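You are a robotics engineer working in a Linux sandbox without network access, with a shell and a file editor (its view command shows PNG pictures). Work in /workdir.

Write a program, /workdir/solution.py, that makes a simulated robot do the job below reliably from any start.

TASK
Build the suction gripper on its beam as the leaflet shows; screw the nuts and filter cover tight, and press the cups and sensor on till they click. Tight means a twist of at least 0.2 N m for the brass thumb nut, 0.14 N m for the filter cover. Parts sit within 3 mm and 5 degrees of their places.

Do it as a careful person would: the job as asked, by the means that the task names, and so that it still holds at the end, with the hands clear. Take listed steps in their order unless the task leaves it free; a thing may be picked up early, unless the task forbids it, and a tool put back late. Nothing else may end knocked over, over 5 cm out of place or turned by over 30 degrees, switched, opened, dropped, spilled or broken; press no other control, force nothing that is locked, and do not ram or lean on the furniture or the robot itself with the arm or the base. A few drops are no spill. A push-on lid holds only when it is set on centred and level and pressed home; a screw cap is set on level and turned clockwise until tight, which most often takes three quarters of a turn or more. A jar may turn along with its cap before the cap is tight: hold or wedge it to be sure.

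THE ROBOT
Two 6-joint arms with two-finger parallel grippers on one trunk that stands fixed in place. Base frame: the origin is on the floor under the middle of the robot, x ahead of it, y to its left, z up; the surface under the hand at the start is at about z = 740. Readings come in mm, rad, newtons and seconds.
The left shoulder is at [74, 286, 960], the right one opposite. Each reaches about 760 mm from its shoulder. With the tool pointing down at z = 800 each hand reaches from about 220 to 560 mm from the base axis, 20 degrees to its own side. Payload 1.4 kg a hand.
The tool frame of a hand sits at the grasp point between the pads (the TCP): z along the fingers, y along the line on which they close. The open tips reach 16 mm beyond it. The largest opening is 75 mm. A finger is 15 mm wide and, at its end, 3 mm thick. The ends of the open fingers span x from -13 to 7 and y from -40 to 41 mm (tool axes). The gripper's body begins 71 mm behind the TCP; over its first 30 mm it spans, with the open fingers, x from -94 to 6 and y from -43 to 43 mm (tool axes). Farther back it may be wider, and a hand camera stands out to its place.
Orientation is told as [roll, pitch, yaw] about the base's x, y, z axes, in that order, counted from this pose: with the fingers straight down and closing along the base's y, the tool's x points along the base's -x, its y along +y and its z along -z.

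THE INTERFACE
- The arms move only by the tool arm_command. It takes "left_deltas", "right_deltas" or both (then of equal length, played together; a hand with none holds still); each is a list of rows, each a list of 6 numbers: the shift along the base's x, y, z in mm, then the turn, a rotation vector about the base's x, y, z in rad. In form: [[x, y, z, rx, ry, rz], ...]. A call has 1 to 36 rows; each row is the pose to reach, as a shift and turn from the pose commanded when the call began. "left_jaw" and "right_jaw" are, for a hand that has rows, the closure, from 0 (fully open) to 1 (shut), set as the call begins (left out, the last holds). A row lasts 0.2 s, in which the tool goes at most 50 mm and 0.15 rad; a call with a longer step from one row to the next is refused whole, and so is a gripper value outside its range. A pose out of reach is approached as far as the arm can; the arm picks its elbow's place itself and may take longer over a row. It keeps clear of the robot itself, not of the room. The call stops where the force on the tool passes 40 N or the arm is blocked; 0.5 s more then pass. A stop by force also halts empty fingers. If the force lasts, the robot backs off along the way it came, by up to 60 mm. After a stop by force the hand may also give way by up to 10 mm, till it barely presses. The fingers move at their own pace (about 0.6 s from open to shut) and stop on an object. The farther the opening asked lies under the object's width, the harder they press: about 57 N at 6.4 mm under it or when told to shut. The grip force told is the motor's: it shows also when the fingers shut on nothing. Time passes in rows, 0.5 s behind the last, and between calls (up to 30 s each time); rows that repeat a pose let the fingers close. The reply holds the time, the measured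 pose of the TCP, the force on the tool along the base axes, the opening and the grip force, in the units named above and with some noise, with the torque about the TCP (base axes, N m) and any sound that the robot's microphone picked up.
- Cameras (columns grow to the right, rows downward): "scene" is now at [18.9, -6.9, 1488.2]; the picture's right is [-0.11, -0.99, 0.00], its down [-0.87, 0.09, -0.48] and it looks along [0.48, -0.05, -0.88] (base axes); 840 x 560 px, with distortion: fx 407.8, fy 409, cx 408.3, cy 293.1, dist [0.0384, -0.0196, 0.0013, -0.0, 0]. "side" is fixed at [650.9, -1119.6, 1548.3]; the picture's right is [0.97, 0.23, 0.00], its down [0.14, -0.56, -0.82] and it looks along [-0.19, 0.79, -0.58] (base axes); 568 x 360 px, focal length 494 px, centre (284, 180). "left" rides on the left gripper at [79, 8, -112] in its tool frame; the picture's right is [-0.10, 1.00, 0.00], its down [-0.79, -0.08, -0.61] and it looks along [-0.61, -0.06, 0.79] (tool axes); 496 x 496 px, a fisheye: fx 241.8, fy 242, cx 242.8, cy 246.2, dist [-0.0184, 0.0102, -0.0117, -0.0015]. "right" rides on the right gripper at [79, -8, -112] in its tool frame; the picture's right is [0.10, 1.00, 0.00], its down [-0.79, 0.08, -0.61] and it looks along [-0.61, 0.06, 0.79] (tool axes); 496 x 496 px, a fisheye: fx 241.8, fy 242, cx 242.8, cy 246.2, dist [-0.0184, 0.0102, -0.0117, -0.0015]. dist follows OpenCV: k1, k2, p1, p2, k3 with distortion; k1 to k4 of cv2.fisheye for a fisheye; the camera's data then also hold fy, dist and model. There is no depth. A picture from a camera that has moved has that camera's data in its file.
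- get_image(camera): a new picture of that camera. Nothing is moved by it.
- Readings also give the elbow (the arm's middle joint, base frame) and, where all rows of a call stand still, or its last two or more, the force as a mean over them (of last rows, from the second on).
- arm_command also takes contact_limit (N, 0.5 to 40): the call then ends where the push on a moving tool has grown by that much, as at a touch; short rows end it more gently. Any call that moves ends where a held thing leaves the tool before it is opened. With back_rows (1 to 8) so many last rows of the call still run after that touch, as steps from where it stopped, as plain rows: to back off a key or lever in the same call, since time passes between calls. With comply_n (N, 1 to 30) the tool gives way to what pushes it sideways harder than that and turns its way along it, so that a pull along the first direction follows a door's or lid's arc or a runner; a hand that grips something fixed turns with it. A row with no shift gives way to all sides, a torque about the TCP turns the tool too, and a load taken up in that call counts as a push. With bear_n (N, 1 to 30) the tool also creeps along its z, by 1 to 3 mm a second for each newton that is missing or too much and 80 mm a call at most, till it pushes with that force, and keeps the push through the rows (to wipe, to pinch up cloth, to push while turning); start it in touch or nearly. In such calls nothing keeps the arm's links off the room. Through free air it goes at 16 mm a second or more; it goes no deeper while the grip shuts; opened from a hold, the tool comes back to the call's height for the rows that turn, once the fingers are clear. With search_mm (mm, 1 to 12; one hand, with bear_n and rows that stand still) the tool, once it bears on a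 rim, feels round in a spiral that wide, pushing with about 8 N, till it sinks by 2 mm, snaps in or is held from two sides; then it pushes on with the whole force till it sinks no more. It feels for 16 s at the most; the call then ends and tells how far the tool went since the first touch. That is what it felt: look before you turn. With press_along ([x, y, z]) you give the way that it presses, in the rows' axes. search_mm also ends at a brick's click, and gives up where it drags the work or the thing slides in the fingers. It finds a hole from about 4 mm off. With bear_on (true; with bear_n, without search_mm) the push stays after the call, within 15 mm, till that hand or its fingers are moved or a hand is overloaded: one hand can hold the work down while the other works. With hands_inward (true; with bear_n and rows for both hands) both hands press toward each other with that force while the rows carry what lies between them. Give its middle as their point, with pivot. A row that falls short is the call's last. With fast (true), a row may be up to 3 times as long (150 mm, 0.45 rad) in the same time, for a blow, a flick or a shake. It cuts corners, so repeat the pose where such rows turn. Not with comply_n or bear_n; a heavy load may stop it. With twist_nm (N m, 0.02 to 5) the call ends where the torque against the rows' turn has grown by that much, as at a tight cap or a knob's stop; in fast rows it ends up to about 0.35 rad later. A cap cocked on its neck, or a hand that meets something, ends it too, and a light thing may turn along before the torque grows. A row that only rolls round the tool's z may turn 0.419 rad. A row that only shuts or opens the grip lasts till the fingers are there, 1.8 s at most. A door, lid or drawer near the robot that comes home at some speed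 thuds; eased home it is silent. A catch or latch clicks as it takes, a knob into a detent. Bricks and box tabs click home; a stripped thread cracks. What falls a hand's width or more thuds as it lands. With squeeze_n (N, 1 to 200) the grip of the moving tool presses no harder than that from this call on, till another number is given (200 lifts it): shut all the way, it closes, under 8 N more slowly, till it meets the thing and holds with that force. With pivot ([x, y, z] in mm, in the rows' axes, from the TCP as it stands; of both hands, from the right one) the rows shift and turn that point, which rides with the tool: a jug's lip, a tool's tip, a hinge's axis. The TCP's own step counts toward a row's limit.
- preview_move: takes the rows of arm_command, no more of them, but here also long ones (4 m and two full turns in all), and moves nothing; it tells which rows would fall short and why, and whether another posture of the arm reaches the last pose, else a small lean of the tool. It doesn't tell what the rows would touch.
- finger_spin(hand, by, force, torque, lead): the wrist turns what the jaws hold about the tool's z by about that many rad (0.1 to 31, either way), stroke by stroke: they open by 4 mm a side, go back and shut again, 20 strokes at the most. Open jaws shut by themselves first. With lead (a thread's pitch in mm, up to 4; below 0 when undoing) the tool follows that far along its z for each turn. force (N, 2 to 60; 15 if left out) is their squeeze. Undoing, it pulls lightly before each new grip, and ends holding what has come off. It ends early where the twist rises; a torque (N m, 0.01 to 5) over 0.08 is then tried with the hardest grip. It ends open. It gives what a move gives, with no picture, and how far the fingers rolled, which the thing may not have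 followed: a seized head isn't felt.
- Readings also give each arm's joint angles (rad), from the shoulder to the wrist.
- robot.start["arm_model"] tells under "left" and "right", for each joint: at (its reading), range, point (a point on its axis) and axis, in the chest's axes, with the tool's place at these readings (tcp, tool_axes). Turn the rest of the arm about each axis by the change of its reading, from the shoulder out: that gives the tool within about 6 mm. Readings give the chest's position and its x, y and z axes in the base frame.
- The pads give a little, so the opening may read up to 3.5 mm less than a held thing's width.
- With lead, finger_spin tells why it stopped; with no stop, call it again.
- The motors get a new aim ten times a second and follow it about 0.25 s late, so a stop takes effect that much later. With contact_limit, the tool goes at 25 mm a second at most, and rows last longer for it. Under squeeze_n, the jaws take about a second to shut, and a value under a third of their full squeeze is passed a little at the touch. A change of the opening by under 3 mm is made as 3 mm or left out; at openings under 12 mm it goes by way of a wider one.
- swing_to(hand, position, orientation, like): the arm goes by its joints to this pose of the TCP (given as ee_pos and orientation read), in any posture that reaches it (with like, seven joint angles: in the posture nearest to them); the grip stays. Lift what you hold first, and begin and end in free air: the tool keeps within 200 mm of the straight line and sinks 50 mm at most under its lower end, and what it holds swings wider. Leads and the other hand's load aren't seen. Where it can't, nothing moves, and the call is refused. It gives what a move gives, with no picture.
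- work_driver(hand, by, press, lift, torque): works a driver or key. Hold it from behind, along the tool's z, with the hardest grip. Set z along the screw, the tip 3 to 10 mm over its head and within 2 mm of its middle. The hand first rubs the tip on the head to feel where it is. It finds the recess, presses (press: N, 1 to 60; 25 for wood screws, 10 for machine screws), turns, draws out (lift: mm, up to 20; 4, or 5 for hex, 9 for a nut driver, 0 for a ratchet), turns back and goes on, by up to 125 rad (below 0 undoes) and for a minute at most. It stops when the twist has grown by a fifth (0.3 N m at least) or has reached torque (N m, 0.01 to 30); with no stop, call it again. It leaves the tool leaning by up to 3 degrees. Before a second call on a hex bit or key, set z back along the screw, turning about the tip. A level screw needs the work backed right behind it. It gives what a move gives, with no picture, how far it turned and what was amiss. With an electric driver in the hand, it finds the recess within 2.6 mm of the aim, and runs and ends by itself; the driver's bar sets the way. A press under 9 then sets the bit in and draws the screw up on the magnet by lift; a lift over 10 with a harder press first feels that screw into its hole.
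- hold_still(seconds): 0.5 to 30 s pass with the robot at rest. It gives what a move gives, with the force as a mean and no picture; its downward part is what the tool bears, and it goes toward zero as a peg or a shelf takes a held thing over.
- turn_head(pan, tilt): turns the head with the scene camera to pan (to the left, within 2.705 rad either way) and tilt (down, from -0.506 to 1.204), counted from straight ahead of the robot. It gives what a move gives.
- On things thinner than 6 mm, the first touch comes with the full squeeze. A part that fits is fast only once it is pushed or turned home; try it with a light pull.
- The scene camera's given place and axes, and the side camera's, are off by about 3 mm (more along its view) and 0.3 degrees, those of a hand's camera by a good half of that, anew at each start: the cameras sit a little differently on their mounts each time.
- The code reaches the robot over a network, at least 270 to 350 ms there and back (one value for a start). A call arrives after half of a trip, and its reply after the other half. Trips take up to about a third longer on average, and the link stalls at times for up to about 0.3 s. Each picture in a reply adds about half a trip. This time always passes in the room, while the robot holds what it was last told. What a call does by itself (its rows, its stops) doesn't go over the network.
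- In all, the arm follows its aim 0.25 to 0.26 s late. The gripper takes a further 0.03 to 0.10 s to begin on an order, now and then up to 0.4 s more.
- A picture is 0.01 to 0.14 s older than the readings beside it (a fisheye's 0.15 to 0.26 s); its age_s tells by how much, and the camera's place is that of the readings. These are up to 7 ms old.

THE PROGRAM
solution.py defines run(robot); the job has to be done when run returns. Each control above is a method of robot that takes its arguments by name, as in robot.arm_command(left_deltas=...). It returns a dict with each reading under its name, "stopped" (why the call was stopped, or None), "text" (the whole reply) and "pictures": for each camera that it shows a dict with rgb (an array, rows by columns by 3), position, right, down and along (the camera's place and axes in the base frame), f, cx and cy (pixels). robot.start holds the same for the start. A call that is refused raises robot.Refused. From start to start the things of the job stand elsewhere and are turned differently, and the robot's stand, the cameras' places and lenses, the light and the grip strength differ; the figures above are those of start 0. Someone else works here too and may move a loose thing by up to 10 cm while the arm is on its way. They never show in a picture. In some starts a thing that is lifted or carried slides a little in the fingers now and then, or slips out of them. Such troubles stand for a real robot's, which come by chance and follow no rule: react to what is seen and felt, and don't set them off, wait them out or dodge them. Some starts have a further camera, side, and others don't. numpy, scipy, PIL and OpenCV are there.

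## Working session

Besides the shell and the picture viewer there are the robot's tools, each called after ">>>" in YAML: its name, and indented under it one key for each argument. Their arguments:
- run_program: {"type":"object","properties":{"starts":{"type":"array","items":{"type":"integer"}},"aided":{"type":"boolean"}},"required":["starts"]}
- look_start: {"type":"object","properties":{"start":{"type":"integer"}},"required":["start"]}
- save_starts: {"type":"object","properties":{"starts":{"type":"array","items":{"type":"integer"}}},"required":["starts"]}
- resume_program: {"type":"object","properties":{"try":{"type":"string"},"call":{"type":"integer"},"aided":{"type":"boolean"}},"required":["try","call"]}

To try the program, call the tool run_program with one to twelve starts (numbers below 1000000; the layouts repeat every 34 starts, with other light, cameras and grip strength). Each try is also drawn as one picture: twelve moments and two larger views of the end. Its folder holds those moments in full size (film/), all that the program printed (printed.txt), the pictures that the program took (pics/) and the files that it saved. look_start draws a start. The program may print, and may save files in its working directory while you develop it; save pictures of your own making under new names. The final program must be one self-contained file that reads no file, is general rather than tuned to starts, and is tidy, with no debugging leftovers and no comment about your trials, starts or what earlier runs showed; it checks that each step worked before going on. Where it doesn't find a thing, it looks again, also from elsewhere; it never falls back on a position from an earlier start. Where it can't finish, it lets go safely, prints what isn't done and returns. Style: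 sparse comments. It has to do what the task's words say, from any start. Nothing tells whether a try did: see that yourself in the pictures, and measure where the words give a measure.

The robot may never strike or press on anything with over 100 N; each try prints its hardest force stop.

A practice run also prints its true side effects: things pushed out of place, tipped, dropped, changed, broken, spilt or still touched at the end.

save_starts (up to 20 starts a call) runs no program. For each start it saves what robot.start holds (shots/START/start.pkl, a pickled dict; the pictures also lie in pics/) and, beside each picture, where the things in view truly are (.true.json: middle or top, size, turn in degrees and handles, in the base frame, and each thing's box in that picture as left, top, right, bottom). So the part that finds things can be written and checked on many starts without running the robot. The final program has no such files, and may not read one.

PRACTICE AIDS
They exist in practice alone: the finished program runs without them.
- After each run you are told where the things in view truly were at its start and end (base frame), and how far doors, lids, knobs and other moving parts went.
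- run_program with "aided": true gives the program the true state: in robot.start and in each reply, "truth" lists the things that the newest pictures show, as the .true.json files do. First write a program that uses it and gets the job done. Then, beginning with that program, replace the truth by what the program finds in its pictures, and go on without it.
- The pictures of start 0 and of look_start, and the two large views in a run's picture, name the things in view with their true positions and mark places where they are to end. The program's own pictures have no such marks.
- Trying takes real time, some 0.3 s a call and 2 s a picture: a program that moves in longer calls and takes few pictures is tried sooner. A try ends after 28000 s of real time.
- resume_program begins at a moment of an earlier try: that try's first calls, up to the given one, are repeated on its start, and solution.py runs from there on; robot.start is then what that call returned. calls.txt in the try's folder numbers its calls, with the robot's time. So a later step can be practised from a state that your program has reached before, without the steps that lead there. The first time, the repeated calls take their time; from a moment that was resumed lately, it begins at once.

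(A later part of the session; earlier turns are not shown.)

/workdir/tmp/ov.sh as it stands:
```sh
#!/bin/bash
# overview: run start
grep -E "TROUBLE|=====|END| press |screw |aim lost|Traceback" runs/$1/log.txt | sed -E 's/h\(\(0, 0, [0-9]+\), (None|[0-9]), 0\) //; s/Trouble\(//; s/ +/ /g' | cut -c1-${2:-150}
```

View /workdir/runs/050_start66/film.png

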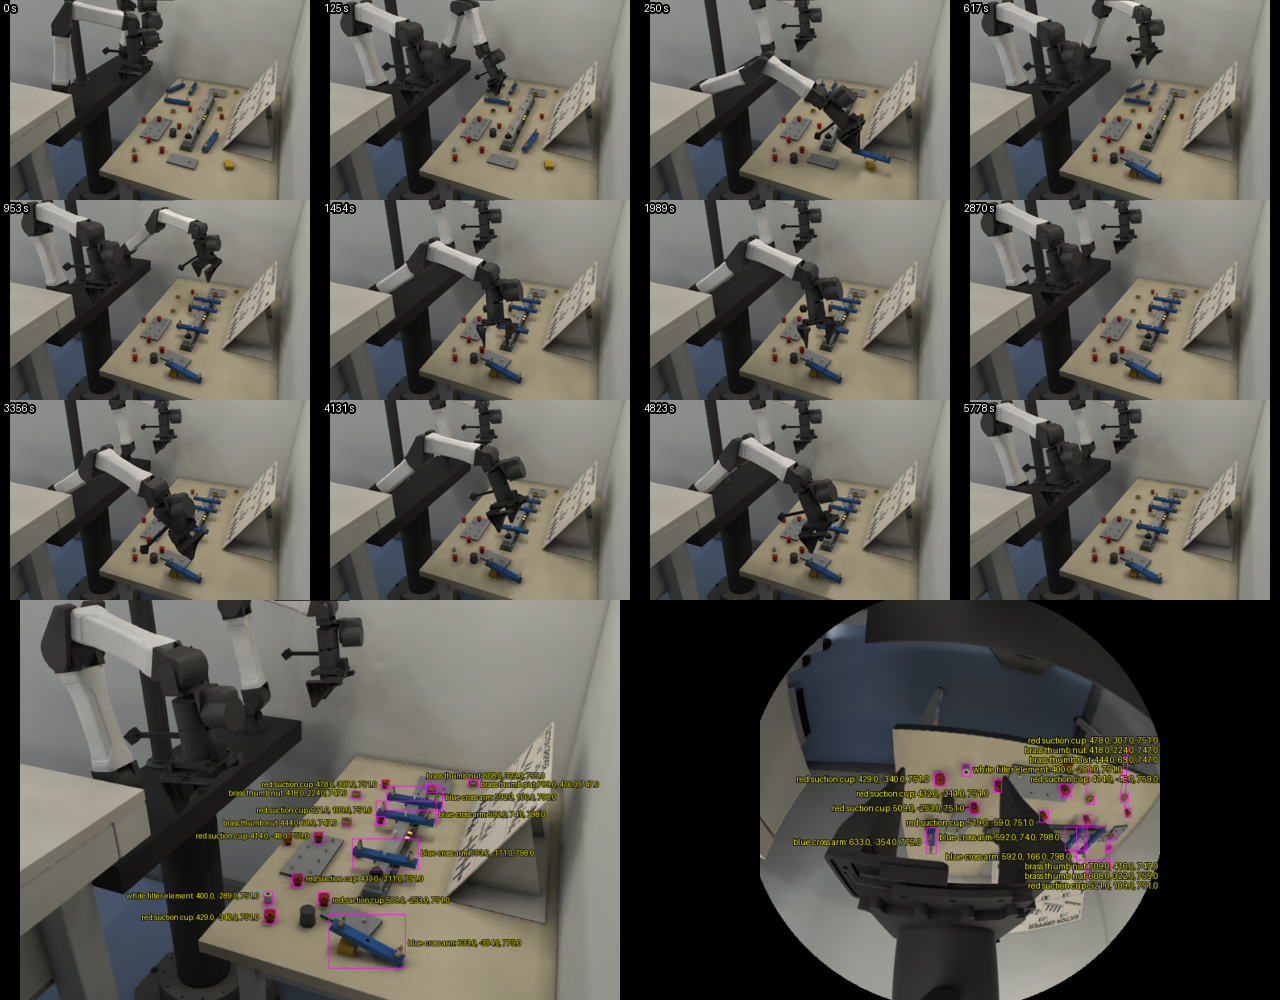

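```bash
cd /workdir; awk '$1>=92 && $1<=173' runs/050_start66/log.txt | grep -v " look \|held" | cut -c1-200; grep -n "sensor" runs/050_start66/log.txt | head -5; cat src/20_models.py
```

```text
  92  212.6   refit cover 0.69 140 [ 2.04 -2.52 -0.27 -0.   -0.   -0.  ] [ 503.44 -318.83  757.73]
  92  212.6 checkpoint cpu 25
  92  212.6 ===== RAKE sensor [ 780. -245.]   8.2 cross arm at [ 532. -386.] tilt 0 right h((0, 56, 22), 0, 0) o38 pick(1,50) -> [ 690. -240.] (-3,50)
  94  217.6   refit cross arm 0.75 170 [-4.19  5.47 -0.4  -0.   -0.    0.43] [ 531.9  -386.18  764.22]
  96  221.5   refit cross arm 0.63 61 [-0.27 -0.61 -0.56  0.   -0.    0.04] [ 527.71 -380.72  763.83]
  97  224.3 at grasp [ 0.09  0.27  0.32  0.07 -0.34  0.12]
  98  226.4 closed 21.1 52.0 [([523.0, -375.0, 764.0], 0, -88.0, [740.0, 787.0])]
 101  232.3   refit sensor 0.75 83 [-0.08  0.08 -0.06 -0.35  0.13  0.63] [ 780.21 -244.8   749.  ]
 103  234.9   refit sensor 0.69 84 [-0.22  0.31 -0.2  -0.09  0.14  0.17] [ 780.13 -244.72  748.94]
 110  247.1 rake 1 [5.22 0.07 8.05] [-5.3 -0.8 -0.8] []
 114  252.2   refit sensor 0.74 100 [ 5.89 -0.62  1.16  0.15  0.34 -0.15] [ 779.9  -244.41  748.74]
 116  254.8   refit sensor 0.75 81 [ 0.81  0.98  0.92 -0.05 -0.14  0.14] [ 785.79 -245.03  749.9 ]
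 123  267.1 rake 4 [6.04 0.01 6.23] [-5.1 -1.3  0.3] []
 127  272.9   refit sensor 0.67 81 [-1.81  0.2  -1.96 -0.03 -0.16  0.51] [ 786.6  -244.05  750.82]
 129  275.6   refit sensor 0.64 81 [ 0.04 -0.85 -0.13 -0.04  0.07  0.08] [ 784.79 -243.84  748.85]
 133  283.2 rake -2 [2.43 0.81 7.04] [ 0.8  0.3 -0.6] []
 137  288.1   refit sensor 0.81 98 [12.22  1.09  1.04  0.11  0.39  0.48] [ 784.84 -244.69  748.73]
 139  291.7   refit sensor 0.69 79 [ 1.92  1.18  2.83  0.16  0.27 -0.14] [ 797.06 -243.6   749.76]
 146  310.5 rake 2 [ -2.    -2.16 -14.55] [ 1.9 -0.5 -0.3] []
 149  319.7 raked [ 684.97 -238.86  744.2 ] [ 687.96 -239.03  752.59] []
 151  322.2   refit sensor 0.01 84 [-0.02  0.   -0.   -0.01  0.    0.01] [ 687.96 -239.03  752.59]
 151  322.2    absent? sensor [ 687.96 -239.03  752.59] 0.01 84.69 0.0
 151  322.2   refit sensor 0.0 0 [0. 0. 0. 0. 0. 0.] [ 798.98 -242.42  752.59]
 154  326.5 ===== unload   5.5 cross arm at [ 682. -238.] tilt 3 right h((0, 56, 22), 0, 0) o36 pick(-4,45) -> [ 568. -360.] (0,45)
 162  341.4 put 737.79 [-0.3  0.7  0.1]
 166  347.1   refit cross arm 0.72 141 [ 2.56  0.73 -0.09 -0.    0.   -0.31] [ 617.4  -360.92  763.35]
 166  347.1 checkpoint cpu 30
 171  360.7   search 0.1 232 0.83 234 [-4.13 -2.07 -0.59 -0.2   0.58 -0.02]
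 173  363.7   search 0.11 266 0.8 272 [ 3.78  2.02  1.94  0.05 -0.53  0.1 ]
 173  363.7   blob ['nut', 'sensor'] 0 [ 781.99 -235.74] 0.87 0.2 ('nut', array([ 784.7, -238.7,  754.2]), 88)
 173  363.7 ===== RAKE sensor [ 799. -242.]  12.0 cross arm at [ 620. -360.] tilt 0 right h((0, 56, 22), 0, 0) o38 pick(-0,55) -> [ 709. -249.] (4,55)
25:  30   63.5   blob ['nut', 'sensor'] 0 [ 774.22 -241.99] 0.89 0.71 ('sensor', array([ 777.3, -241.3,  749. ]), 90)
26:  30   63.5   blob ['nut', 'sensor'] 0 [449.6   63.69] 0.88 0.74 ('nut', array([450.7,  63.1, 747. ]), 0)
27:  30   63.5   blob ['nut', 'sensor'] 0 [713.2  411.49] 0.88 0.77 ('nut', array([715.1, 412.1, 747. ]), 0)
28:  30   63.5   blob ['nut', 'sensor'] 0 [618.39 318.59] 0.88 0.84 ('nut', array([614.6, 317.9, 755. ]), 0)
29:  30   63.5   blob ['nut', 'sensor'] 0 [663.47 178.23] 0.88 0.78 ('nut', array([664.6, 177.6, 747. ]), 0)


# ---------------------------------------------------------------- the things

BEAM_TOP = 44.0
STUDS = (-138.7, -46.2, 46.2, 138.7)
STUD_TOP = 68.5
FILTER_Y, FILTER_SEAT, FILTER_PIN, COVER_SEAT = -198.2, 54.8, 69.2, 48.5
SENSOR_Y, SENSOR_PIN = 198.0, 53.5
BAR_FOOT, BAR_TOP = 9.4, 21.4
NIPPLE_Y, NIPPLE_FOOT, NIPPLE_TOP = 56.15, 38.5, 46.7
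PLATE_TOP, LEAFLET_SLOPE = 8.0, rad(60)


def lathe(paint, profile, xy=(0, 0)):
    return [Cone(paint, xy, z0, z1, r0, r1) for (z0, r0), (z1, r1) in zip(profile, profile[1:]) if z1 > z0]


def spot(paint, z, r, xy=(0, 0)):
    return Cone(paint, xy, z - 0.05, z + 0.05, r)


def beam_shape():
    solids = [Box("alu", (-15, 15), (-220, 220), (14.4, BEAM_TOP)), Box("jig", (-26, 26), (-236.2, 236.2), (0, 5.5))]
    for s in (-1, 1):
        solids.append(Box("jig", (-19.9, 19.9), (s * 220.5, s * 232.2), (5.5, 24)))
        solids += [Box("jig", (u * 15.5, u * 25.1), (s * 80.2, s * 104.5), (5.5, 28)) for u in (-1, 1)]
        solids.append(Cone("steel", (0, SENSOR_Y + 10 * s), BEAM_TOP, SENSOR_PIN, 2.5))
    solids += [Cone("steel", (0, y), BEAM_TOP, STUD_TOP, 3) for y in STUDS] + [Box("steel", (15, 28), (-16, 16), (23, 35))]
    solids += lathe("black", [(BEAM_TOP, 14.3), (COVER_SEAT, 14.3), (COVER_SEAT, 11.1), (FILTER_SEAT, 11.1)], (0, FILTER_Y))
    return Shape(solids + [Cone("brass", (0, FILTER_Y), FILTER_SEAT, FILTER_PIN, 3.25)])


def cross_arm_shape():
    solids = [Box("blue", (-10.9, 10.9), (-69.7, 69.7), (10.3, 21.7)), spot("black", 21.7, 3.1)]
    for s in (-1, 1):
        xy = (0, s * NIPPLE_Y)
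        solids += [Box("blue", (-10.8, 10.8), (s * 15.7, s * 20.6), (0, 10.3)), Cone("steel", xy, 21.7, 24.8, 6.9),
                   Cone("steel", xy, 24.8, NIPPLE_FOOT, 5.3), Cone("brass", xy, NIPPLE_FOOT, NIPPLE_TOP, 2.85)]
    return Shape(solids)


def plate_shape(width, length, xs, ys):
    slab = Box("plate", (-width / 2, width / 2), (-length / 2, length / 2), (0, PLATE_TOP))
    return Shape([slab] + [Cone("steel", xy, PLATE_TOP, 17, 2.2) for xy in itertools.product(xs, ys)])


BEAM = beam_shape()
PIN = Shape(lathe("brass", [(0, 2.85), (6.6, 2.85), (8.2, 1.3)]))
PLATES = [plate_shape(86, 180, (-23, 23), (-69, -23, 23, 69)), plate_shape(95, 95, (-28, 28), (-28, 28)),
          plate_shape(56, 110, [0], (-31, 31))]
LEAFLET = Shape([Box("paper", (0, 300), (-211, 211), (-2, 0))])
BELLOWS = lathe("red", [(0, 7.2), (8.2, 7.2), (12.65, 10.8), (16.4, 7.45), (23, 11.4)])
SHAPES = {
    "cross arm": cross_arm_shape(),
    "nut": Shape(lathe("brass", [(0, 6.5), (5.8, 6.5), (5.8, 12.6), (13.9, 12.6)])
                 + [spot("black", z, 3.1) for z in (0, 13.9)]),
    "cup": Shape(BELLOWS + [spot("mouth", 0, 3.2)]),
    "filter": Shape(lathe("white", [(0, 8.0), (22, 8.0)]) + [spot("jig", z, 3.85) for z in (0, 22)]),
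    "cover": Shape(lathe("cover", [(0, 15.75), (12.75, 15.75), (12.75, 14.8), (33.4, 14.8), (35.45, 12.85)])),
    "sensor": Shape([Box("yellow", (-9, 9), (-16.9, 16.9), (0, 29.8))]
                    + [spot("lens", 30.0, 4.6, (0, y)) for y in (-7.3, 7.3)]
                    + [spot("bore", 0.0, 2.6, (0, y)) for y in (-10, 10)]),
}
IN_HAND = {**SHAPES, "cup": Shape(BELLOWS + [spot("mouth", 23, 10.6)])}    # the fingers shade a cup's mouth
NEEDED = {"cross arm": 4, "nut": 4, "cup": 8, "filter": 1, "cover": 1, "sensor": 1}
ROUND = ("nut", "cup", "filter", "cover")


class Part(Body):
    def __init__(self, kind, T):
        super().__init__(SHAPES[kind], T)
        self.kind, self.doubt, self.score, self.inspected = kind, 1.2, 1.0, False

    @property
    def flipped(self):
        return Part(self.kind, self.T @ twist(np.r_[0, 0, 0, np.pi, 0, 0], self.shape.centre))

    @property
    def upright(self):
        return tilt_of(self.T) < 0.2


def seam(view, sensor):
    """How plainly a view shows the seam of the sensor's case near its foot; below 0 where it is near the other end."""
    eye, heights = apply(inv(sensor.T), view.eye), np.arange(6.9, 23, 0.5)
    across = np.linspace(-0.8, 0.8, 24)
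    face = ([9 * np.sign(eye[0])], 16.9 * across) if abs(eye[0]) > 0.7 * abs(eye[1]) else (9 * across, [16.9 * np.sign(eye[1])])
    X = apply(sensor.T, corners(*face, heights)).reshape(len(across), -1, 3)
    X = X[view.shows(X).all(1)]
    if len(X) < 8:
        return 0.0
    shade = np.log(sample(view.image, view.project(X))[..., :2].sum(-1) + 1).mean(0)
    dips = (shade[:-8] + shade[8:]) / 2 - shade[4:-4]
    return dips[:8].max() - dips[-8:].max()


class Seat(Part):
    """The place of a part on the beam or on a cross arm; once filled, that part."""

    def __init__(self, kind, parent, p, R=None):
        self.parent, self.local = parent, pose(R, p)
        self.filled, self.fast, self.tries = False, False, 0
        super().__init__(kind, self.home)

    @property
    def home(self):
        return self.parent.T @ self.local


def seats_on(beam):
    foot = BEAM_TOP - BAR_FOOT
    bars = [Seat("cross arm", beam, (0, y, foot), rz(np.pi / 2)) for y in STUDS]
    return (bars + [Seat("nut", beam, (0, y, foot + BAR_TOP)) for y in STUDS]
            + [Seat("cup", bar, (0, y, NIPPLE_FOOT)) for y in (-NIPPLE_Y, NIPPLE_Y) for bar in bars]
            + [Seat("filter", beam, (0, FILTER_Y, FILTER_SEAT)), Seat("cover", beam, (0, FILTER_Y, COVER_SEAT)),
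               Seat("sensor", beam, (0, SENSOR_Y, BEAM_TOP))])
```

```bash
cd /workdir; bash tmp/ov.sh 050_start42 190 | tail -22;  grep -n "sensor" runs/050_start42/log.txt | cut -c1-200 | head -60
```

```text
1193 2735.0 ===== 0.7 cup at [ 514. -193.] tilt 0 right o39 pick(15,30) -> SEAT [536. -14.] (30,30)
1226 2788.0 press cup right [30. 30.]
1236 2805.5 ===== 0.6 filter at [ 403. -230.] tilt 0 right o32 pick(15,30) -> SEAT [ 593. -166.] (15,30)
1286 2887.5 ===== 0.6 cover at [ 435. -373.] tilt 0 right o46 pick(-7,30) -> SEAT [ 593. -166.] (15,30)
1312 2932.8 screw cover right [ 30. 67.5 -37.5]
1364 3083.7 aim lost [ -4.1 3.95 -2.32 18.03 -30.79 -58.83] [-0. 0. -1. 1. 1. 1.] [-0.4 0.4 -1.7]
1375 3100.8 ===== 16.0 sensor at [ 699. -211.] tilt 90 right o46 pick(23,45) -> [428. 135.] (60,45)
1378 3108.8 TROUBLE Moved('the sensor is not where it was') 
1386 3125.5 ===== SHOVE 0.6 sensor at [ 773. -211. 749.] tilt 90 right axis [ 0.82 0. -0.57] y [0. 1. 0.] tip [ 744. -211. 754.] stroke [15. 0. 0.]
1403 3167.0 ===== SHOVE 0.6 sensor at [ 777. -204. 749.] tilt 90 right axis [ 0.82 0. -0.57] y [0. 1. 0.] tip [ 755. -225. 754.] stroke [11. 11. 0.]
1462 3312.7 ===== SHOVE 0.6 sensor at [ 778. -211. 749.] tilt 90 right axis [ 0.82 0. -0.57] y [0. 1. 0.] tip [ 750. -223. 754.] stroke [14. 6. 0.]
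1480 3356.6 ===== SHOVE 0.9 sensor at [ 778. -206. 749.] tilt 90 right axis [ 0.79 0.21 -0.57] y [-0.57 0.58 -0.58] tip [ 750. -194. 754.] stroke [14. -6. 0.]
1500 3411.6 ===== SHOVE 0.9 sensor at [ 780. -207. 749.] tilt 90 right axis [ 0.79 0.21 -0.57] y [-0.57 0.58 -0.58] tip [ 757. -184. 754.] stroke [ 11. -11. 0.]
1559 3558.7 ===== SHOVE 0.4 sensor at [ 787. -208. 749.] tilt 90 right axis [ 0.79 0.21 -0.57] y [-0.57 0.58 -0.58] tip [ 765. -231. 754.] stroke [11. 11. 0.]
1656 3788.9 TROUBLE 'no sensor was found') 
1739 3982.8 TROUBLE 'no sensor was found') 
1820 4173.4 TROUBLE 'no sensor was found') 
1857 4255.9 ===== SHOVE 1.2 sensor at [ 790. -205. 749.] tilt 90 right axis [ 0.82 0. -0.57] y [0.57 0. 0.82] tip [ 779. -232. 754.] stroke [ 6. 14. 0.]
1935 4441.1 TROUBLE 'no sensor was found') 
1935 4441.1 END by time
1935 4441.1 STOP Traceback (most recent call last):
 if time.time()-T0>85*60: note('END by time');raise 'time')
25:  30   64.1   blob ['nut', 'sensor'] 0 [478.56  42.55] 0.89 0.64 ('nut', array([479.3,  43.6, 747. ]), 0)
26:  30   64.1   blob ['nut', 'sensor'] 0 [ 700.06 -208.94] 0.89 0.71 ('sensor', array([ 700.6, -208. ,  749. ]), 90)
27:  30   64.1   blob ['nut', 'sensor'] 0 [690.56 383.55] 0.88 0.75 ('nut', array([692.7, 383.9, 747. ]), 0)
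28:  30   64.1   blob ['nut', 'sensor'] 0 [479.32 388.18] 0.88 0.59 ('nut', array([479.7, 390. , 747. ]), 0)
29:  30   64.1   blob ['nut', 'sensor'] 0 [377.04 389.43] 0.88 0.43 ('nut', array([375.6, 394.3, 747. ]), 0)
45:  37  101.2   blob ['nut', 'sensor'] 0 [ 697.78 -211.17] 0.89 0.52 ('sensor', array([ 698.9, -210.6,  749. ]), 90)
1122:1375 3100.8 =====  16.0 sensor    at [ 699. -211.] tilt 90 right h((0, 0, 15), 2, 0) o46 pick(23,45) -> [428. 135.] (60,45)
1125:1378 3108.8   refit sensor 0.0 61 [0. 0. 0. 0. 0. 0.] [ 698.91 -210.65  749.  ]
1126:1378 3108.8    absent? sensor [ 698.91 -210.65  749.  ] 0.0 61.06 0.0
1127:1378 3108.8 TROUBLE Moved('the sensor is not where it was') 
1132:1386 3125.5   blob ['nut', 'sensor'] 0 [ 764.22 -212.59] 0.89 0.56 ('sensor', array([ 772.8, -210.9,  749. ]), 90)
1133:1386 3125.5 ===== SHOVE 0.6 sensor at [ 773. -211.  749.] tilt 90 right axis [ 0.82  0.   -0.57] y [0. 1. 0.] tip [ 744. -211.  754.] stroke [15.  0.  0.]
1144:1403 3167.0   blob ['nut', 'sensor'] 0 [ 771.99 -202.8 ] 0.83 0.53 ('sensor', array([ 776.7, -203.8,  749. ]), 90)
1145:1403 3167.0 ===== SHOVE 0.6 sensor at [ 777. -204.  749.] tilt 90 right axis [ 0.82  0.   -0.57] y [0. 1. 0.] tip [ 755. -225.  754.] stroke [11. 11.  0.]
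1175:1451 3285.3   blob ['nut', 'sensor'] 0 [ 775.98 -207.86] 0.88 0.81 ('sensor', array([ 786.2, -207.6,  749. ]), 90)
1179:1462 3312.7   blob ['nut', 'sensor'] 0 [ 773.69 -211.03] 0.89 0.46 ('sensor', array([ 777.8, -211.2,  749. ]), 90)
1180:1462 3312.7 ===== SHOVE 0.6 sensor at [ 778. -211.  749.] tilt 90 right axis [ 0.82  0.   -0.57] y [0. 1. 0.] tip [ 750. -223.  754.] stroke [14.  6.  0.]
1189:1480 3356.6   blob ['nut', 'sensor'] 0 [ 771.87 -203.6 ] 0.88 0.49 ('sensor', array([ 778.1, -206.1,  749. ]), 90)
1190:1480 3356.6 ===== SHOVE 0.9 sensor at [ 778. -206.  749.] tilt 90 right axis [ 0.79  0.21 -0.57] y [-0.57  0.58 -0.58] tip [ 750. -194.  754.] stroke [14. -6.  0.]
1201:1500 3411.6   blob ['nut', 'sensor'] 0 [ 762.1  -200.77] 0.89 0.29 ('nut', array([ 760.9, -200.9,  747. ]), 0)
1202:1500 3411.6   blob ['nut', 'sensor'] 0 [ 786.17 -210.35] 0.82 0.49 ('sensor', array([ 779.5, -206.6,  749. ]), 90)
1203:1500 3411.6 ===== SHOVE 0.9 sensor at [ 780. -207.  749.] tilt 90 right axis [ 0.79  0.21 -0.57] y [-0.57  0.58 -0.58] tip [ 757. -184.  754.] stroke [ 11. -11.   0.]
1214:1519 3465.2   blob ['nut', 'sensor'] 0 [ 772.19 -198.35] 0.89 0.43 ('nut', array([ 774.1, -194.6,  752.8]), 84)
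1232:1548 3530.2   blob ['nut', 'sensor'] 0 [ 779.53 -214.33] 0.88 0.5 ('sensor', array([ 787. , -208.4,  749. ]), 90)
1236:1559 3558.7   blob ['nut', 'sensor'] 0 [ 776.18 -217.  ] 0.89 0.16 ('nut', array([ 773.3, -218.4,  752. ]), 89)
1237:1559 3558.7 ===== SHOVE 0.4 sensor at [ 787. -208.  749.] tilt 90 right axis [ 0.79  0.21 -0.57] y [-0.57  0.58 -0.58] tip [ 765. -231.  754.] stroke [11. 11.  0.]
1247:1575 3600.2   blob ['nut', 'sensor'] 0 [ 759.01 -195.85] 0.63 0.21 ('nut', array([ 759.2, -201.5,  754.2]), 89)
1248:1575 3600.2   blob ['nut', 'sensor'] 0 [ 785.35 -217.35] 0.63 0.42 ('nut', array([ 788. , -211.4,  749.5]), 43)
1266:1605 3669.0   blob ['nut', 'sensor'] 0 [ 783.98 -210.16] 0.82 0.29 ('nut', array([ 784.9, -210.1,  748.6]), 45)
1270:1616 3696.3   blob ['nut', 'sensor'] 0 [ 779.62 -215.34] 0.8 0.16 ('nut', array([ 781.2, -214.9,  752.8]), 89)
1286:1646 3762.8   blob ['nut', 'sensor'] 0 [ 783.45 -212.41] 0.82 0.31 ('nut', array([ 786.2, -212.8,  752. ]), 90)
1290:1656 3788.9   blob ['nut', 'sensor'] 0 [ 778.53 -215.72] 0.86 0.19 ('nut', array([ 780.6, -215.9,  753. ]), 90)
1291:1656 3788.9 TROUBLE Trouble('no sensor was found') 
1310:1687 3857.4   blob ['nut', 'sensor'] 0 [ 783.46 -210.62] 0.82 0.26 ('nut', array([ 782.7, -208.1,  747. ]), 0)
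1314:1699 3889.8   blob ['nut', 'sensor'] 0 [ 777.21 -215.69] 0.86 0.14 ('nut', array([ 777.9, -217. ,  752.7]), 89)
1330:1729 3956.7   blob ['nut', 'sensor'] 0 [ 783.05 -213.01] 0.83 0.29 ('nut', array([ 786.2, -213.2,  752. ]), 91)
1334:1739 3982.8   blob ['nut', 'sensor'] 0 [ 777.53 -215.71] 0.88 0.15 ('nut', array([ 778.7, -216.9,  753.3]), 90)
1335:1739 3982.8 TROUBLE Trouble('no sensor was found') 
1355:1770 4052.2   blob ['nut', 'sensor'] 0 [ 783.85 -210.27] 0.82 0.25 ('nut', array([ 785.9, -210.5,  748.2]), 45)
1359:1781 4083.1   blob ['nut', 'sensor'] 0 [ 778.4 -215. ] 0.84 0.2 ('nut', array([ 780.4, -216.1,  752.9]), 93)
1375:1811 4149.9   blob ['nut', 'sensor'] 0 [ 783.16 -213.28] 0.83 0.3 ('nut', array([ 785.4, -212.1,  752.3]), 86)
1379:1820 4173.4   blob ['nut', 'sensor'] 0 [ 776.86 -216.49] 0.88 0.19 ('nut', array([ 778.2, -217. ,  752.6]), 90)
1380:1820 4173.4 TROUBLE Trouble('no sensor was found') 
1399:1851 4242.8   blob ['nut', 'sensor'] 0 [ 783.46 -210.62] 0.82 0.44 ('sensor', array([ 789.8, -204.8,  749. ]), 90)
1404:1857 4255.9   blob ['nut', 'sensor'] 0 [ 780.6  -214.96] 0.72 0.0 None
1405:1857 4255.9   blob ['nut', 'sensor'] 0 [ 754.18 -197.45] 0.62 0.18 ('sensor', array([ 754.9, -194.2,  755. ]), 180)
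1406:1857 4255.9 ===== SHOVE 1.2 sensor at [ 790. -205.  749.] tilt 90 right axis [ 0.82  0.   -0.57] y [0.57 0.   0.82] tip [ 779. -232.  754.] stroke [ 6. 14.  0.]
1417:1876 4310.1   blob ['nut', 'sensor'] 0 [ 679.89 -183.91] 0.55 0.23 ('nut', array([ 682. , -183.1,  752.8]), 89)
1418:1876 4310.1   blob ['nut', 'sensor'] 0 [ 758.46 -180.48] 0.52 0.14 ('nut', array([ 763.1, -180.6,  755. ]), 93)
1453:1935 4441.1 TROUBLE Trouble('no sensor was found') 
```

```bash
cd /workdir; bash tmp/ov.sh 050_start50 170 | grep -v "screw\|aim lost" | head -80
```

```text
 43 121.2 ===== RAKE cup [ 778. -179.] 15.2 cross arm at [504. 124.] tilt 0 right h((0, -56, 22), 0, 0) o38 pick(89,50) -> [ 706. -201.] (17,50)
 47 135.3 TROUBLE Moved('a part nearby has been moved') 
 57 163.7 ===== RAKE cup [ 778. -179.] 15.2 cross arm at [503. 123.] tilt 0 right h((0, -56, 22), 0, 0) o38 pick(89,50) -> [ 706. -201.] (17,50)
 87 230.4 ===== unload 7.6 cross arm at [ 694. -205.] tilt 3 right h((0, -56, 22), 0, 0) o36 pick(17,45) -> [ 460. -200.] (0,45)
 103 262.4 ===== 3.7 cross arm at [449. 119.] tilt 0 right o38 pick(99,45) -> SEAT [ 640. -111.] (0,45)
 191 421.8 ===== 4.0 cross arm at [449. 283.] tilt 0 left o38 pick(84,40) -> SEAT [640. 167.] (0,40)
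 216 473.9 ===== 5.7 cross arm at [527. 324.] tilt 0 left o38 pick(87,45) -> SEAT [640. 74.] (0,45)
 247 532.3 ===== 5.3 nut at [588. -41.] tilt 0 right o42 pick(22,30) -> [422. 72.] (45,30)
 265 571.9 ===== 6.4 cross arm at [ 519. -200.] tilt 0 right o38 pick(0,55) -> SEAT [640. -18.] (0,55)
 299 638.7 ===== 1.9 nut at [577. 214.] tilt 0 left o42 pick(-22,40) -> SEAT [640. 167.] (-15,40)
 431 1001.8 ===== 2.6 nut at [423. 71.] tilt 0 right o42 pick(45,40) -> SEAT [ 640. -111.] (15,40)
 645 1619.5 TROUBLE 'the nut is not tight') 
 712 1822.4 ===== 3.0 nut at [710. 367.] tilt 0 left o42 pick(7,45) -> SEAT [640. 74.] (-22,45)
 867 2232.6 ===== 9.2 nut at [571. 325.] tilt 43 left o42 pick(0,35) -> [422. 72.] (-30,-5)
 884 2266.1 ===== 4.2 nut at [421. 75.] tilt 0 right o42 pick(45,50) -> SEAT [640. -18.] (22,50)
 930 2362.6 TROUBLE 'the right arm fell short') 
1038 2687.8 ===== 4.9 cup at [533. -8.] tilt 0 left o39 pick(-30,50) -> SEAT [696. 167.] (-15,50)
1079 2753.2 press cup left [-15. 50.]
1094 2781.8 ===== 5.7 cup at [ 496. -254.] tilt 0 right o39 pick(7,55) -> SEAT [ 696. -111.] (15,55)
1121 2828.4 press cup right [15. 55.]
1141 2870.0 ===== 7.6 cup at [398. 13.] tilt 0 left o39 pick(-38,55) -> SEAT [696. 74.] (-15,55)
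1193 2960.5 press cup left [-22.5 60. ]
1213 3004.1 ===== 20.7 cup at [ 711. -199.] tilt 0 right o39 pick(38,50) -> [ 488. -300.] (0,50)
1238 3058.1 ===== 0.6 cup at [392. 274.] tilt 0 left o39 pick(-7,30) -> SEAT [584. 167.] (-15,30)
1280 3123.9 press cup left [-15. 30.]
1290 3143.4 ===== 0.8 cup at [ 407. -232.] tilt 0 right o39 pick(7,30) -> SEAT [ 584. -111.] (22,30)
1318 3192.0 press cup right [22.5 35. ]
1329 3211.2 ===== 1.9 cup at [ 441. -367.] tilt 0 right o39 pick(-7,40) -> SEAT [584. -18.] (30,40)
1365 3269.6 press cup right [30. 40.]
1375 3287.1 ===== 4.2 cup at [ 489. -298.] tilt 0 right o39 pick(0,20) -> [420. 70.] (45,20)
1406 3350.3 ===== 4.2 cup at [420. 70.] tilt 0 left o39 pick(-30,20) -> [512. 178.] (-15,20)
1422 3385.2 ===== 4.2 cup at [512. 177.] tilt 0 left o39 pick(-15,20) -> [528. 288.] (0,20)
1442 3420.7 ===== 4.2 cup at [525. 287.] tilt 0 left o39 pick(0,20) -> [512. 175.] (-15,20)
1473 3478.3 ===== 4.2 cup at [511. 178.] tilt 0 left o39 pick(-15,20) -> [435. 298.] (0,20)
1490 3509.0 ===== 4.2 cup at [434. 297.] tilt 0 left o39 pick(0,20) -> [512. 175.] (-15,20)
1507 3538.9 ===== 4.2 cup at [512. 177.] tilt 0 left o39 pick(-15,20) -> [528. 288.] (0,20)
1538 3597.3 ===== 4.2 cup at [523. 285.] tilt 0 left o39 pick(0,20) -> [512. 175.] (-15,20)
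1556 3634.6 ===== 4.2 cup at [511. 178.] tilt 0 left o39 pick(-15,20) -> [438. 292.] (0,20)
1587 3692.8 ===== 4.2 cup at [437. 291.] tilt 0 left o39 pick(0,20) -> [512. 175.] (-15,20)
1602 3719.7 ===== 4.2 cup at [512. 176.] tilt 0 left o39 pick(-15,20) -> [528. 288.] (0,20)
1620 3751.1 ===== 4.2 cup at [525. 286.] tilt 0 left o39 pick(0,20) -> [512. 175.] (-15,20)
1638 3783.2 ===== 4.2 cup at [513. 177.] tilt 0 left o39 pick(-15,20) -> [528. 288.] (0,20)
1654 3811.6 ===== 4.2 cup at [525. 284.] tilt 0 left o39 pick(0,20) -> [420. 302.] (0,20)
1669 3838.9 ===== 4.2 cup at [419. 304.] tilt 0 left o39 pick(0,20) -> [512. 175.] (-15,20)
1699 3905.6 ===== 4.2 cup at [511. 175.] tilt 0 left o39 pick(-15,20) -> [528. 292.] (0,20)
1714 3932.4 ===== 4.2 cup at [526. 292.] tilt 0 left o39 pick(0,20) -> [420. 300.] (0,20)
1744 3993.5 ===== 4.2 cup at [420. 300.] tilt 0 left o39 pick(0,20) -> [512. 175.] (-15,20)
1760 4022.4 ===== 4.2 cup at [513. 176.] tilt 0 left o39 pick(-15,20) -> [528. 288.] (0,20)
1776 4050.9 ===== 4.2 cup at [527. 285.] tilt 0 left o39 pick(0,20) -> [420. 300.] (0,20)
1805 4113.8 ===== 4.2 cup at [417. 300.] tilt 0 left o39 pick(0,20) -> [512. 175.] (-15,20)
1822 4144.0 ===== 4.2 cup at [511. 174.] tilt 0 left o39 pick(-15,20) -> [528. 292.] (0,20)
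1837 4171.1 ===== 4.2 cup at [525. 291.] tilt 0 left o39 pick(0,20) -> [420. 300.] (0,20)
1859 4211.6 ===== 4.2 cup at [418. 300.] tilt 0 left o39 pick(0,20) -> [512. 175.] (-15,20)
1888 4267.0 END by time
1888 4267.0 STOP Traceback (most recent call last):
 if time.time()-T0>85*60: note('END by time');raise 'time')
```

```bash
cd /workdir; awk '$1>=1160 && $1<=1300' runs/050_start55/log.txt | grep -v " look " | cut -c1-190; bash tmp/ov.sh 050_start55 170 | awk '$1>=1264' | head -40
```

```text
1161 2567.3   blob ['cup'] 0 [580.61  11.14] 0.51 0.4 ('cup', array([578. ,  12.2, 750.3]), 76)
1167 2580.9   blob ['cup'] 0 [578.73  15.3 ] 0.69 0.44 ('cup', array([574.5,  16. , 750. ]), 73)
1167 2580.9 =====   1.2 cup       at [ 456. -132.] tilt 0 left h((0, 0, 13), None, 0) o39 pick(-45,35) -> SEAT [597. 114.] (-22,35)
1171 2596.5   refit cup 0.86 100 [ 0.36 -0.26  0.23 -0.    0.   -0.  ] [ 455.52 -131.59  751.53]
1173 2599.2   refit cup 0.84 95 [ 0.07  0.21 -0.03 -0.    0.    0.  ] [ 455.88 -131.84  751.75]
1174 2601.7 at grasp [ 0.28 -0.33 -0.75 -0.06  0.03  0.03]
1177 2607.3 closed 20.5 1.4 [([457.0, -130.0, 751.0], 0, -59.0, [740.0, 763.0])]
1180 2613.8   held cup 0.84 78 [ 2.15 -1.85 -0.28 -0.08  0.18 -0.  ] 20.5 range -0.58 -0.37
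1180 2613.8   pin 0.88 35 [0.21 1.17 0.24]
1182 2616.6   held cup 0.8 76 [ 1.06 -0.63 -0.62  0.02  0.06  0.  ] 20.5 range -1.78 -0.38
1182 2616.6   pin 0.79 19 [0.17 1.27 0.12]
1185 2620.0   held cup 0.83 73 [ 1.87 -1.   -0.79 -0.05 -0.06  0.  ] 20.5 range -0.91 -0.38
1185 2620.0   pin 0.57 28 [0.19 1.39 0.17]
1187 2621.9   held cup 0.83 75 [ 1.83 -0.98 -0.85  0.02 -0.01  0.  ] 20.5 range -0.96 -0.38
1187 2621.9   pin 0.65 30 [0.12 1.18 0.11]
1187 2621.9 hover [0.2 0. ] [0.37 0.27] [ 1.35  0.34 11.62] [-0.14 -0.2 ] [([601.0, 117.0, 836.0], 1, -37.0, [825.0, 848.0])]
1189 2624.1   held cup 0.46 75 [-0.62  0.34  0.85 -0.06 -0.15 -0.  ] 20.5 range -4.14 -0.38
1189 2624.1   slid? 0.84 81 [ 2.49 -1.37  0.84  2.93  6.08  0.01]
1189 2624.1   pin 0.83 17 [ 0.05  1.38 -0.12]
1189 2624.1 TAP [0.2 0. ] [0.37 0.27] [0.57 0.12 8.79] 9.07 [ 6.88 -0.56] [([601.0, 116.0, 833.0], 6, -35.0, [820.0, 845.0])]
1189 2624.1 touched [1.28 0.21]
1196 2635.1   search 0.62 1167 0.62 1167 [0. 0. 0. 0. 0. 0.]
1196 2635.1   held cup 0.83 79 [ 2.51 -1.25 -0.1  -0.09 -0.78 -0.05] 20.5 range -0.56 -0.25
1196 2635.1   pin 0.7 32 [0.23 1.14 0.3 ]
1199 2638.9   search 0.61 1174 0.61 1174 [0. 0. 0. 0. 0. 0.]
1199 2638.9   held cup 0.84 75 [ 2.9  -1.48 -0.77  0.03 -0.44 -0.02] 20.5 range 0.05 -0.25
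1199 2638.9   pin 0.64 32 [0.29 1.54 0.44]
1202 2642.5   search 0.61 1181 0.61 1181 [0. 0. 0. 0. 0. 0.]
1202 2642.5   held cup 0.84 74 [ 3.06 -1.58 -0.86  0.03 -0.32 -0.01] 20.5 range 0.25 -0.25
1202 2642.5   pin 0.61 32 [0.18 1.14 0.14]
1205 2646.2   search 0.6 1183 0.6 1183 [0. 0. 0. 0. 0. 0.]
1205 2646.2   held cup 0.75 80 [ 1.69 -0.71 -0.41 -0.11 -0.66 -0.01] 21.1 range -1.43 -0.26
1205 2646.2   pin 0.6 27 [0.34 1.44 0.56]
1205 2646.2 hover [-0.25  0.  ] [ 0.   -0.25] [ 0.57 -0.2   9.99] [-1.81 -1.51] [([599.0, 117.0, 835.0], 5, -34.0, [823.0, 848.0])]
1207 2648.6   search 0.6 1169 0.6 1169 [0. 0. 0. 0. 0. 0.]
1207 2648.6   held cup 0.59 80 [-0.12  0.31  0.42  0.12 -0.09  0.01] 21.1 range -3.65 -0.27
1207 2648.6   slid? 0.81 79 [ 2.2  -0.51 -0.44 -1.23 -3.86 -0.01]
1207 2648.6   pin 0.64 8 [ 0.07 -0.32  0.26]
1207 2648.6 TAP [-0.25  0.  ] [ 0.   -0.25] [-0.04  2.1   3.96] 3.95 [-5.19 -1.79] [([598.0, 117.0, 828.0], 7, -34.0, [815.0, 842.0])]
1211 2654.8   measure cup 0.71 86 [ 0.42  0.78  1.3  -1.72  0.99 -0.  ]
1211 2654.8 checkpoint cpu 134
1211 2654.8 press cup left [-22.5  35. ]
1220 2668.8 above [ 0.17  0.07 26.91] 1.3
1221 2670.4 touch [-1.17 -0.02 20.21]
1222 2673.6   force 19 0.1 [ 1.19  0.08 -3.9 ] [-1.17  0.49  2.7 ]
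1223 2677.2   force 23 0.1 [ 1.62  0.1  -4.57] [-3.06 -0.18  1.9 ]
1224 2680.8   force 25 0.25 [ 2.9   0.18 -4.5 ] [-1.15  0.18  4.4 ]
1225 2685.0   force 28 0 [ 2.69 -0.96 -4.61] [2.66 0.88 4.6 ]
1226 2688.6   force 28 0.35 [ 3.06 -0.93 -4.88] [-1.58 -0.11  4.1 ]
1227 2692.6   force 32 0.15 [ 2.74 -0.73 -5.22] [-2.11 -0.65  1.6 ]
1230 2696.2   measure cup 0.83 95 [ 0.44  0.81  1.17 -1.32  0.2   0.  ]
1230 2696.2 pressed False 1.17 [([599.0, 117.0, 827.0], 0, -18.0, [815.0, 838.0])]
1234 2702.8   search 0.62 670 0.62 670 [0. 0. 0. 0. 0. 0.]
1236 2708.9 examine cup 0.9 [ 0.33  1.38  1.91 -0.51 -0.35  0.  ]
1236 2708.9 TROUBLE Trouble('the cup did not click') 
1238 2713.4 checkpoint cpu 135
1238 2713.4 press cup left [-22.5  35. ]
1248 2729.5 above [-1.12 -1.4  27.55] 1.91
1249 2731.1 touch [-1.98 -1.28 25.76]
1250 2734.3   force 19 0.1 [ 2.72 -0.42 -4.36] [-1.33 -0.45  3.  ]
1251 2737.9   force 23 0.1 [ 2.64 -1.33 -5.3 ] [-0.38 -0.38  3.7 ]
1252 2741.5   force 25 0.25 [ 3.94 -1.6  -6.32] [-1.63 -1.02  3.2 ]
1253 2745.7   force 28 0 [ 3.36 -2.   -4.67] [-1.75  0.02  2.7 ]
1254 2749.3   force 28 0.35 [ 5.31 -1.85 -5.61] [-1.55  0.32  2.8 ]
1255 2753.1   force 32 0.15 [ 4.78 -1.89 -7.2 ] [0.14 0.17 2.6 ]
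1257 2756.7    ! heard=thud
1258 2756.7   measure cup 0.06 97 [-0.06 -0.04 -1.69  0.29 -0.17  0.  ]
1258 2756.7    absent? cup [597.48 114.42 824.58] 0.06 97.97 0.01
1258 2756.7 pressed False None [([584.0, 108.0, 750.0], 82, -66.0, [735.0, 765.0])]
1262 2763.6   search 0.61 644 0.61 644 [0. 0. 0. 0. 0. 0.]
1264 2769.7 examine cup 0.06 [-0.14 -0.53  8.22 -0.05  0.12 -0.  ]
1264 2769.7   blob ['cup'] 0 [582.67 107.24] 0.83 0.0 None
1264 2769.7 TROUBLE Trouble('the cup does not sit on its seat') 
1266 2774.2 checkpoint cpu 137
1272 2792.8   blob ['cup'] 0 [582.25 108.89] 0.81 0.0 None
1264 2769.7 TROUBLE 'the cup does not sit on its seat') 
1307 2866.8 ===== 2.4 cup at [442. 28.] tilt 0 left o39 pick(-38,40) -> SEAT [598. 22.] (-30,40)
1341 2923.8 press cup left [-30. 40.]
1357 2949.6 ===== 7.7 cup at [497. 150.] tilt 0 left h((0, 0, 13), None, 5.5) o39 pick(-60,45) -> SEAT [597. 114.] (22,45)
1385 2996.2 press cup right [37.5 60. ]
1401 3029.5 ===== 0.1 cup at [382. -16.] tilt 0 left o39 pick(-45,20) -> SEAT [485. 114.] (-22,20)
1431 3080.9 press cup left [-22.5 30. ]
1440 3096.4 ===== 0.7 cup at [ 402. -232.] tilt 0 right o39 pick(-38,20) -> SEAT [ 486. -163.] (15,20)
1476 3152.5 press cup right [15. 30.]
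1492 3179.3 TROUBLE Moved('the cup is not where it was') 
1500 3199.4 TROUBLE Moved('the cup is not where it was') 
1508 3220.2 TROUBLE Moved('the cup is not where it was') 
1574 3359.9 TROUBLE Moved('the cup is not where it was') 
1582 3377.4 TROUBLE Moved('the cup is not where it was') 
1590 3397.2 TROUBLE Moved('the cup is not where it was') 
1598 3415.1 TROUBLE Moved('the cup is not where it was') 
1606 3433.2 TROUBLE Moved('the cup is not where it was') 
1614 3451.3 TROUBLE Moved('the cup is not where it was') 
1622 3469.2 TROUBLE Moved('the cup is not where it was') 
1630 3489.1 TROUBLE Moved('the cup is not where it was') 
1638 3507.3 TROUBLE Moved('the cup is not where it was') 
1646 3525.5 ===== SHOVE -0.6 cup at [582. 108. 749.] tilt 83 left axis [-0. -0.57 -0.82] y [-1. 0. 0.] tip [582. 129. 746.] stroke [ 0. -15. 0.]
1701 3653.7 TROUBLE Moved('the cup is not where it was') 
1709 3672.4 TROUBLE Moved('the cup is not where it was') 
1717 3691.2 TROUBLE Moved('the cup is not where it was') 
1726 3713.7 TROUBLE Moved('the cup is not where it was') 
1735 3735.8 TROUBLE Moved('the cup is not where it was') 
1744 3757.9 TROUBLE Moved('the cup is not where it was') 
1753 3779.9 TROUBLE Moved('the cup is not where it was') 
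1761 3799.8 TROUBLE Moved('the cup is not where it was') 
1769 3818.9 TROUBLE Moved('the cup is not where it was') 
1778 3841.1 TROUBLE Moved('the cup is not where it was') 
1786 3860.1 TROUBLE Moved('the cup is not where it was') 
1795 3882.3 TROUBLE Moved('the cup is not where it was') 
1843 3994.3 TROUBLE Moved('the cup is not where it was') 
1890 4103.6 TROUBLE Moved('the cup is not where it was') 
1898 4124.0 TROUBLE Moved('the cup is not where it was') 
1907 4146.3 TROUBLE Moved('the cup is not where it was') 
1916 4168.4 TROUBLE Moved('the cup is not where it was') 
1916 4168.4 END by time
```

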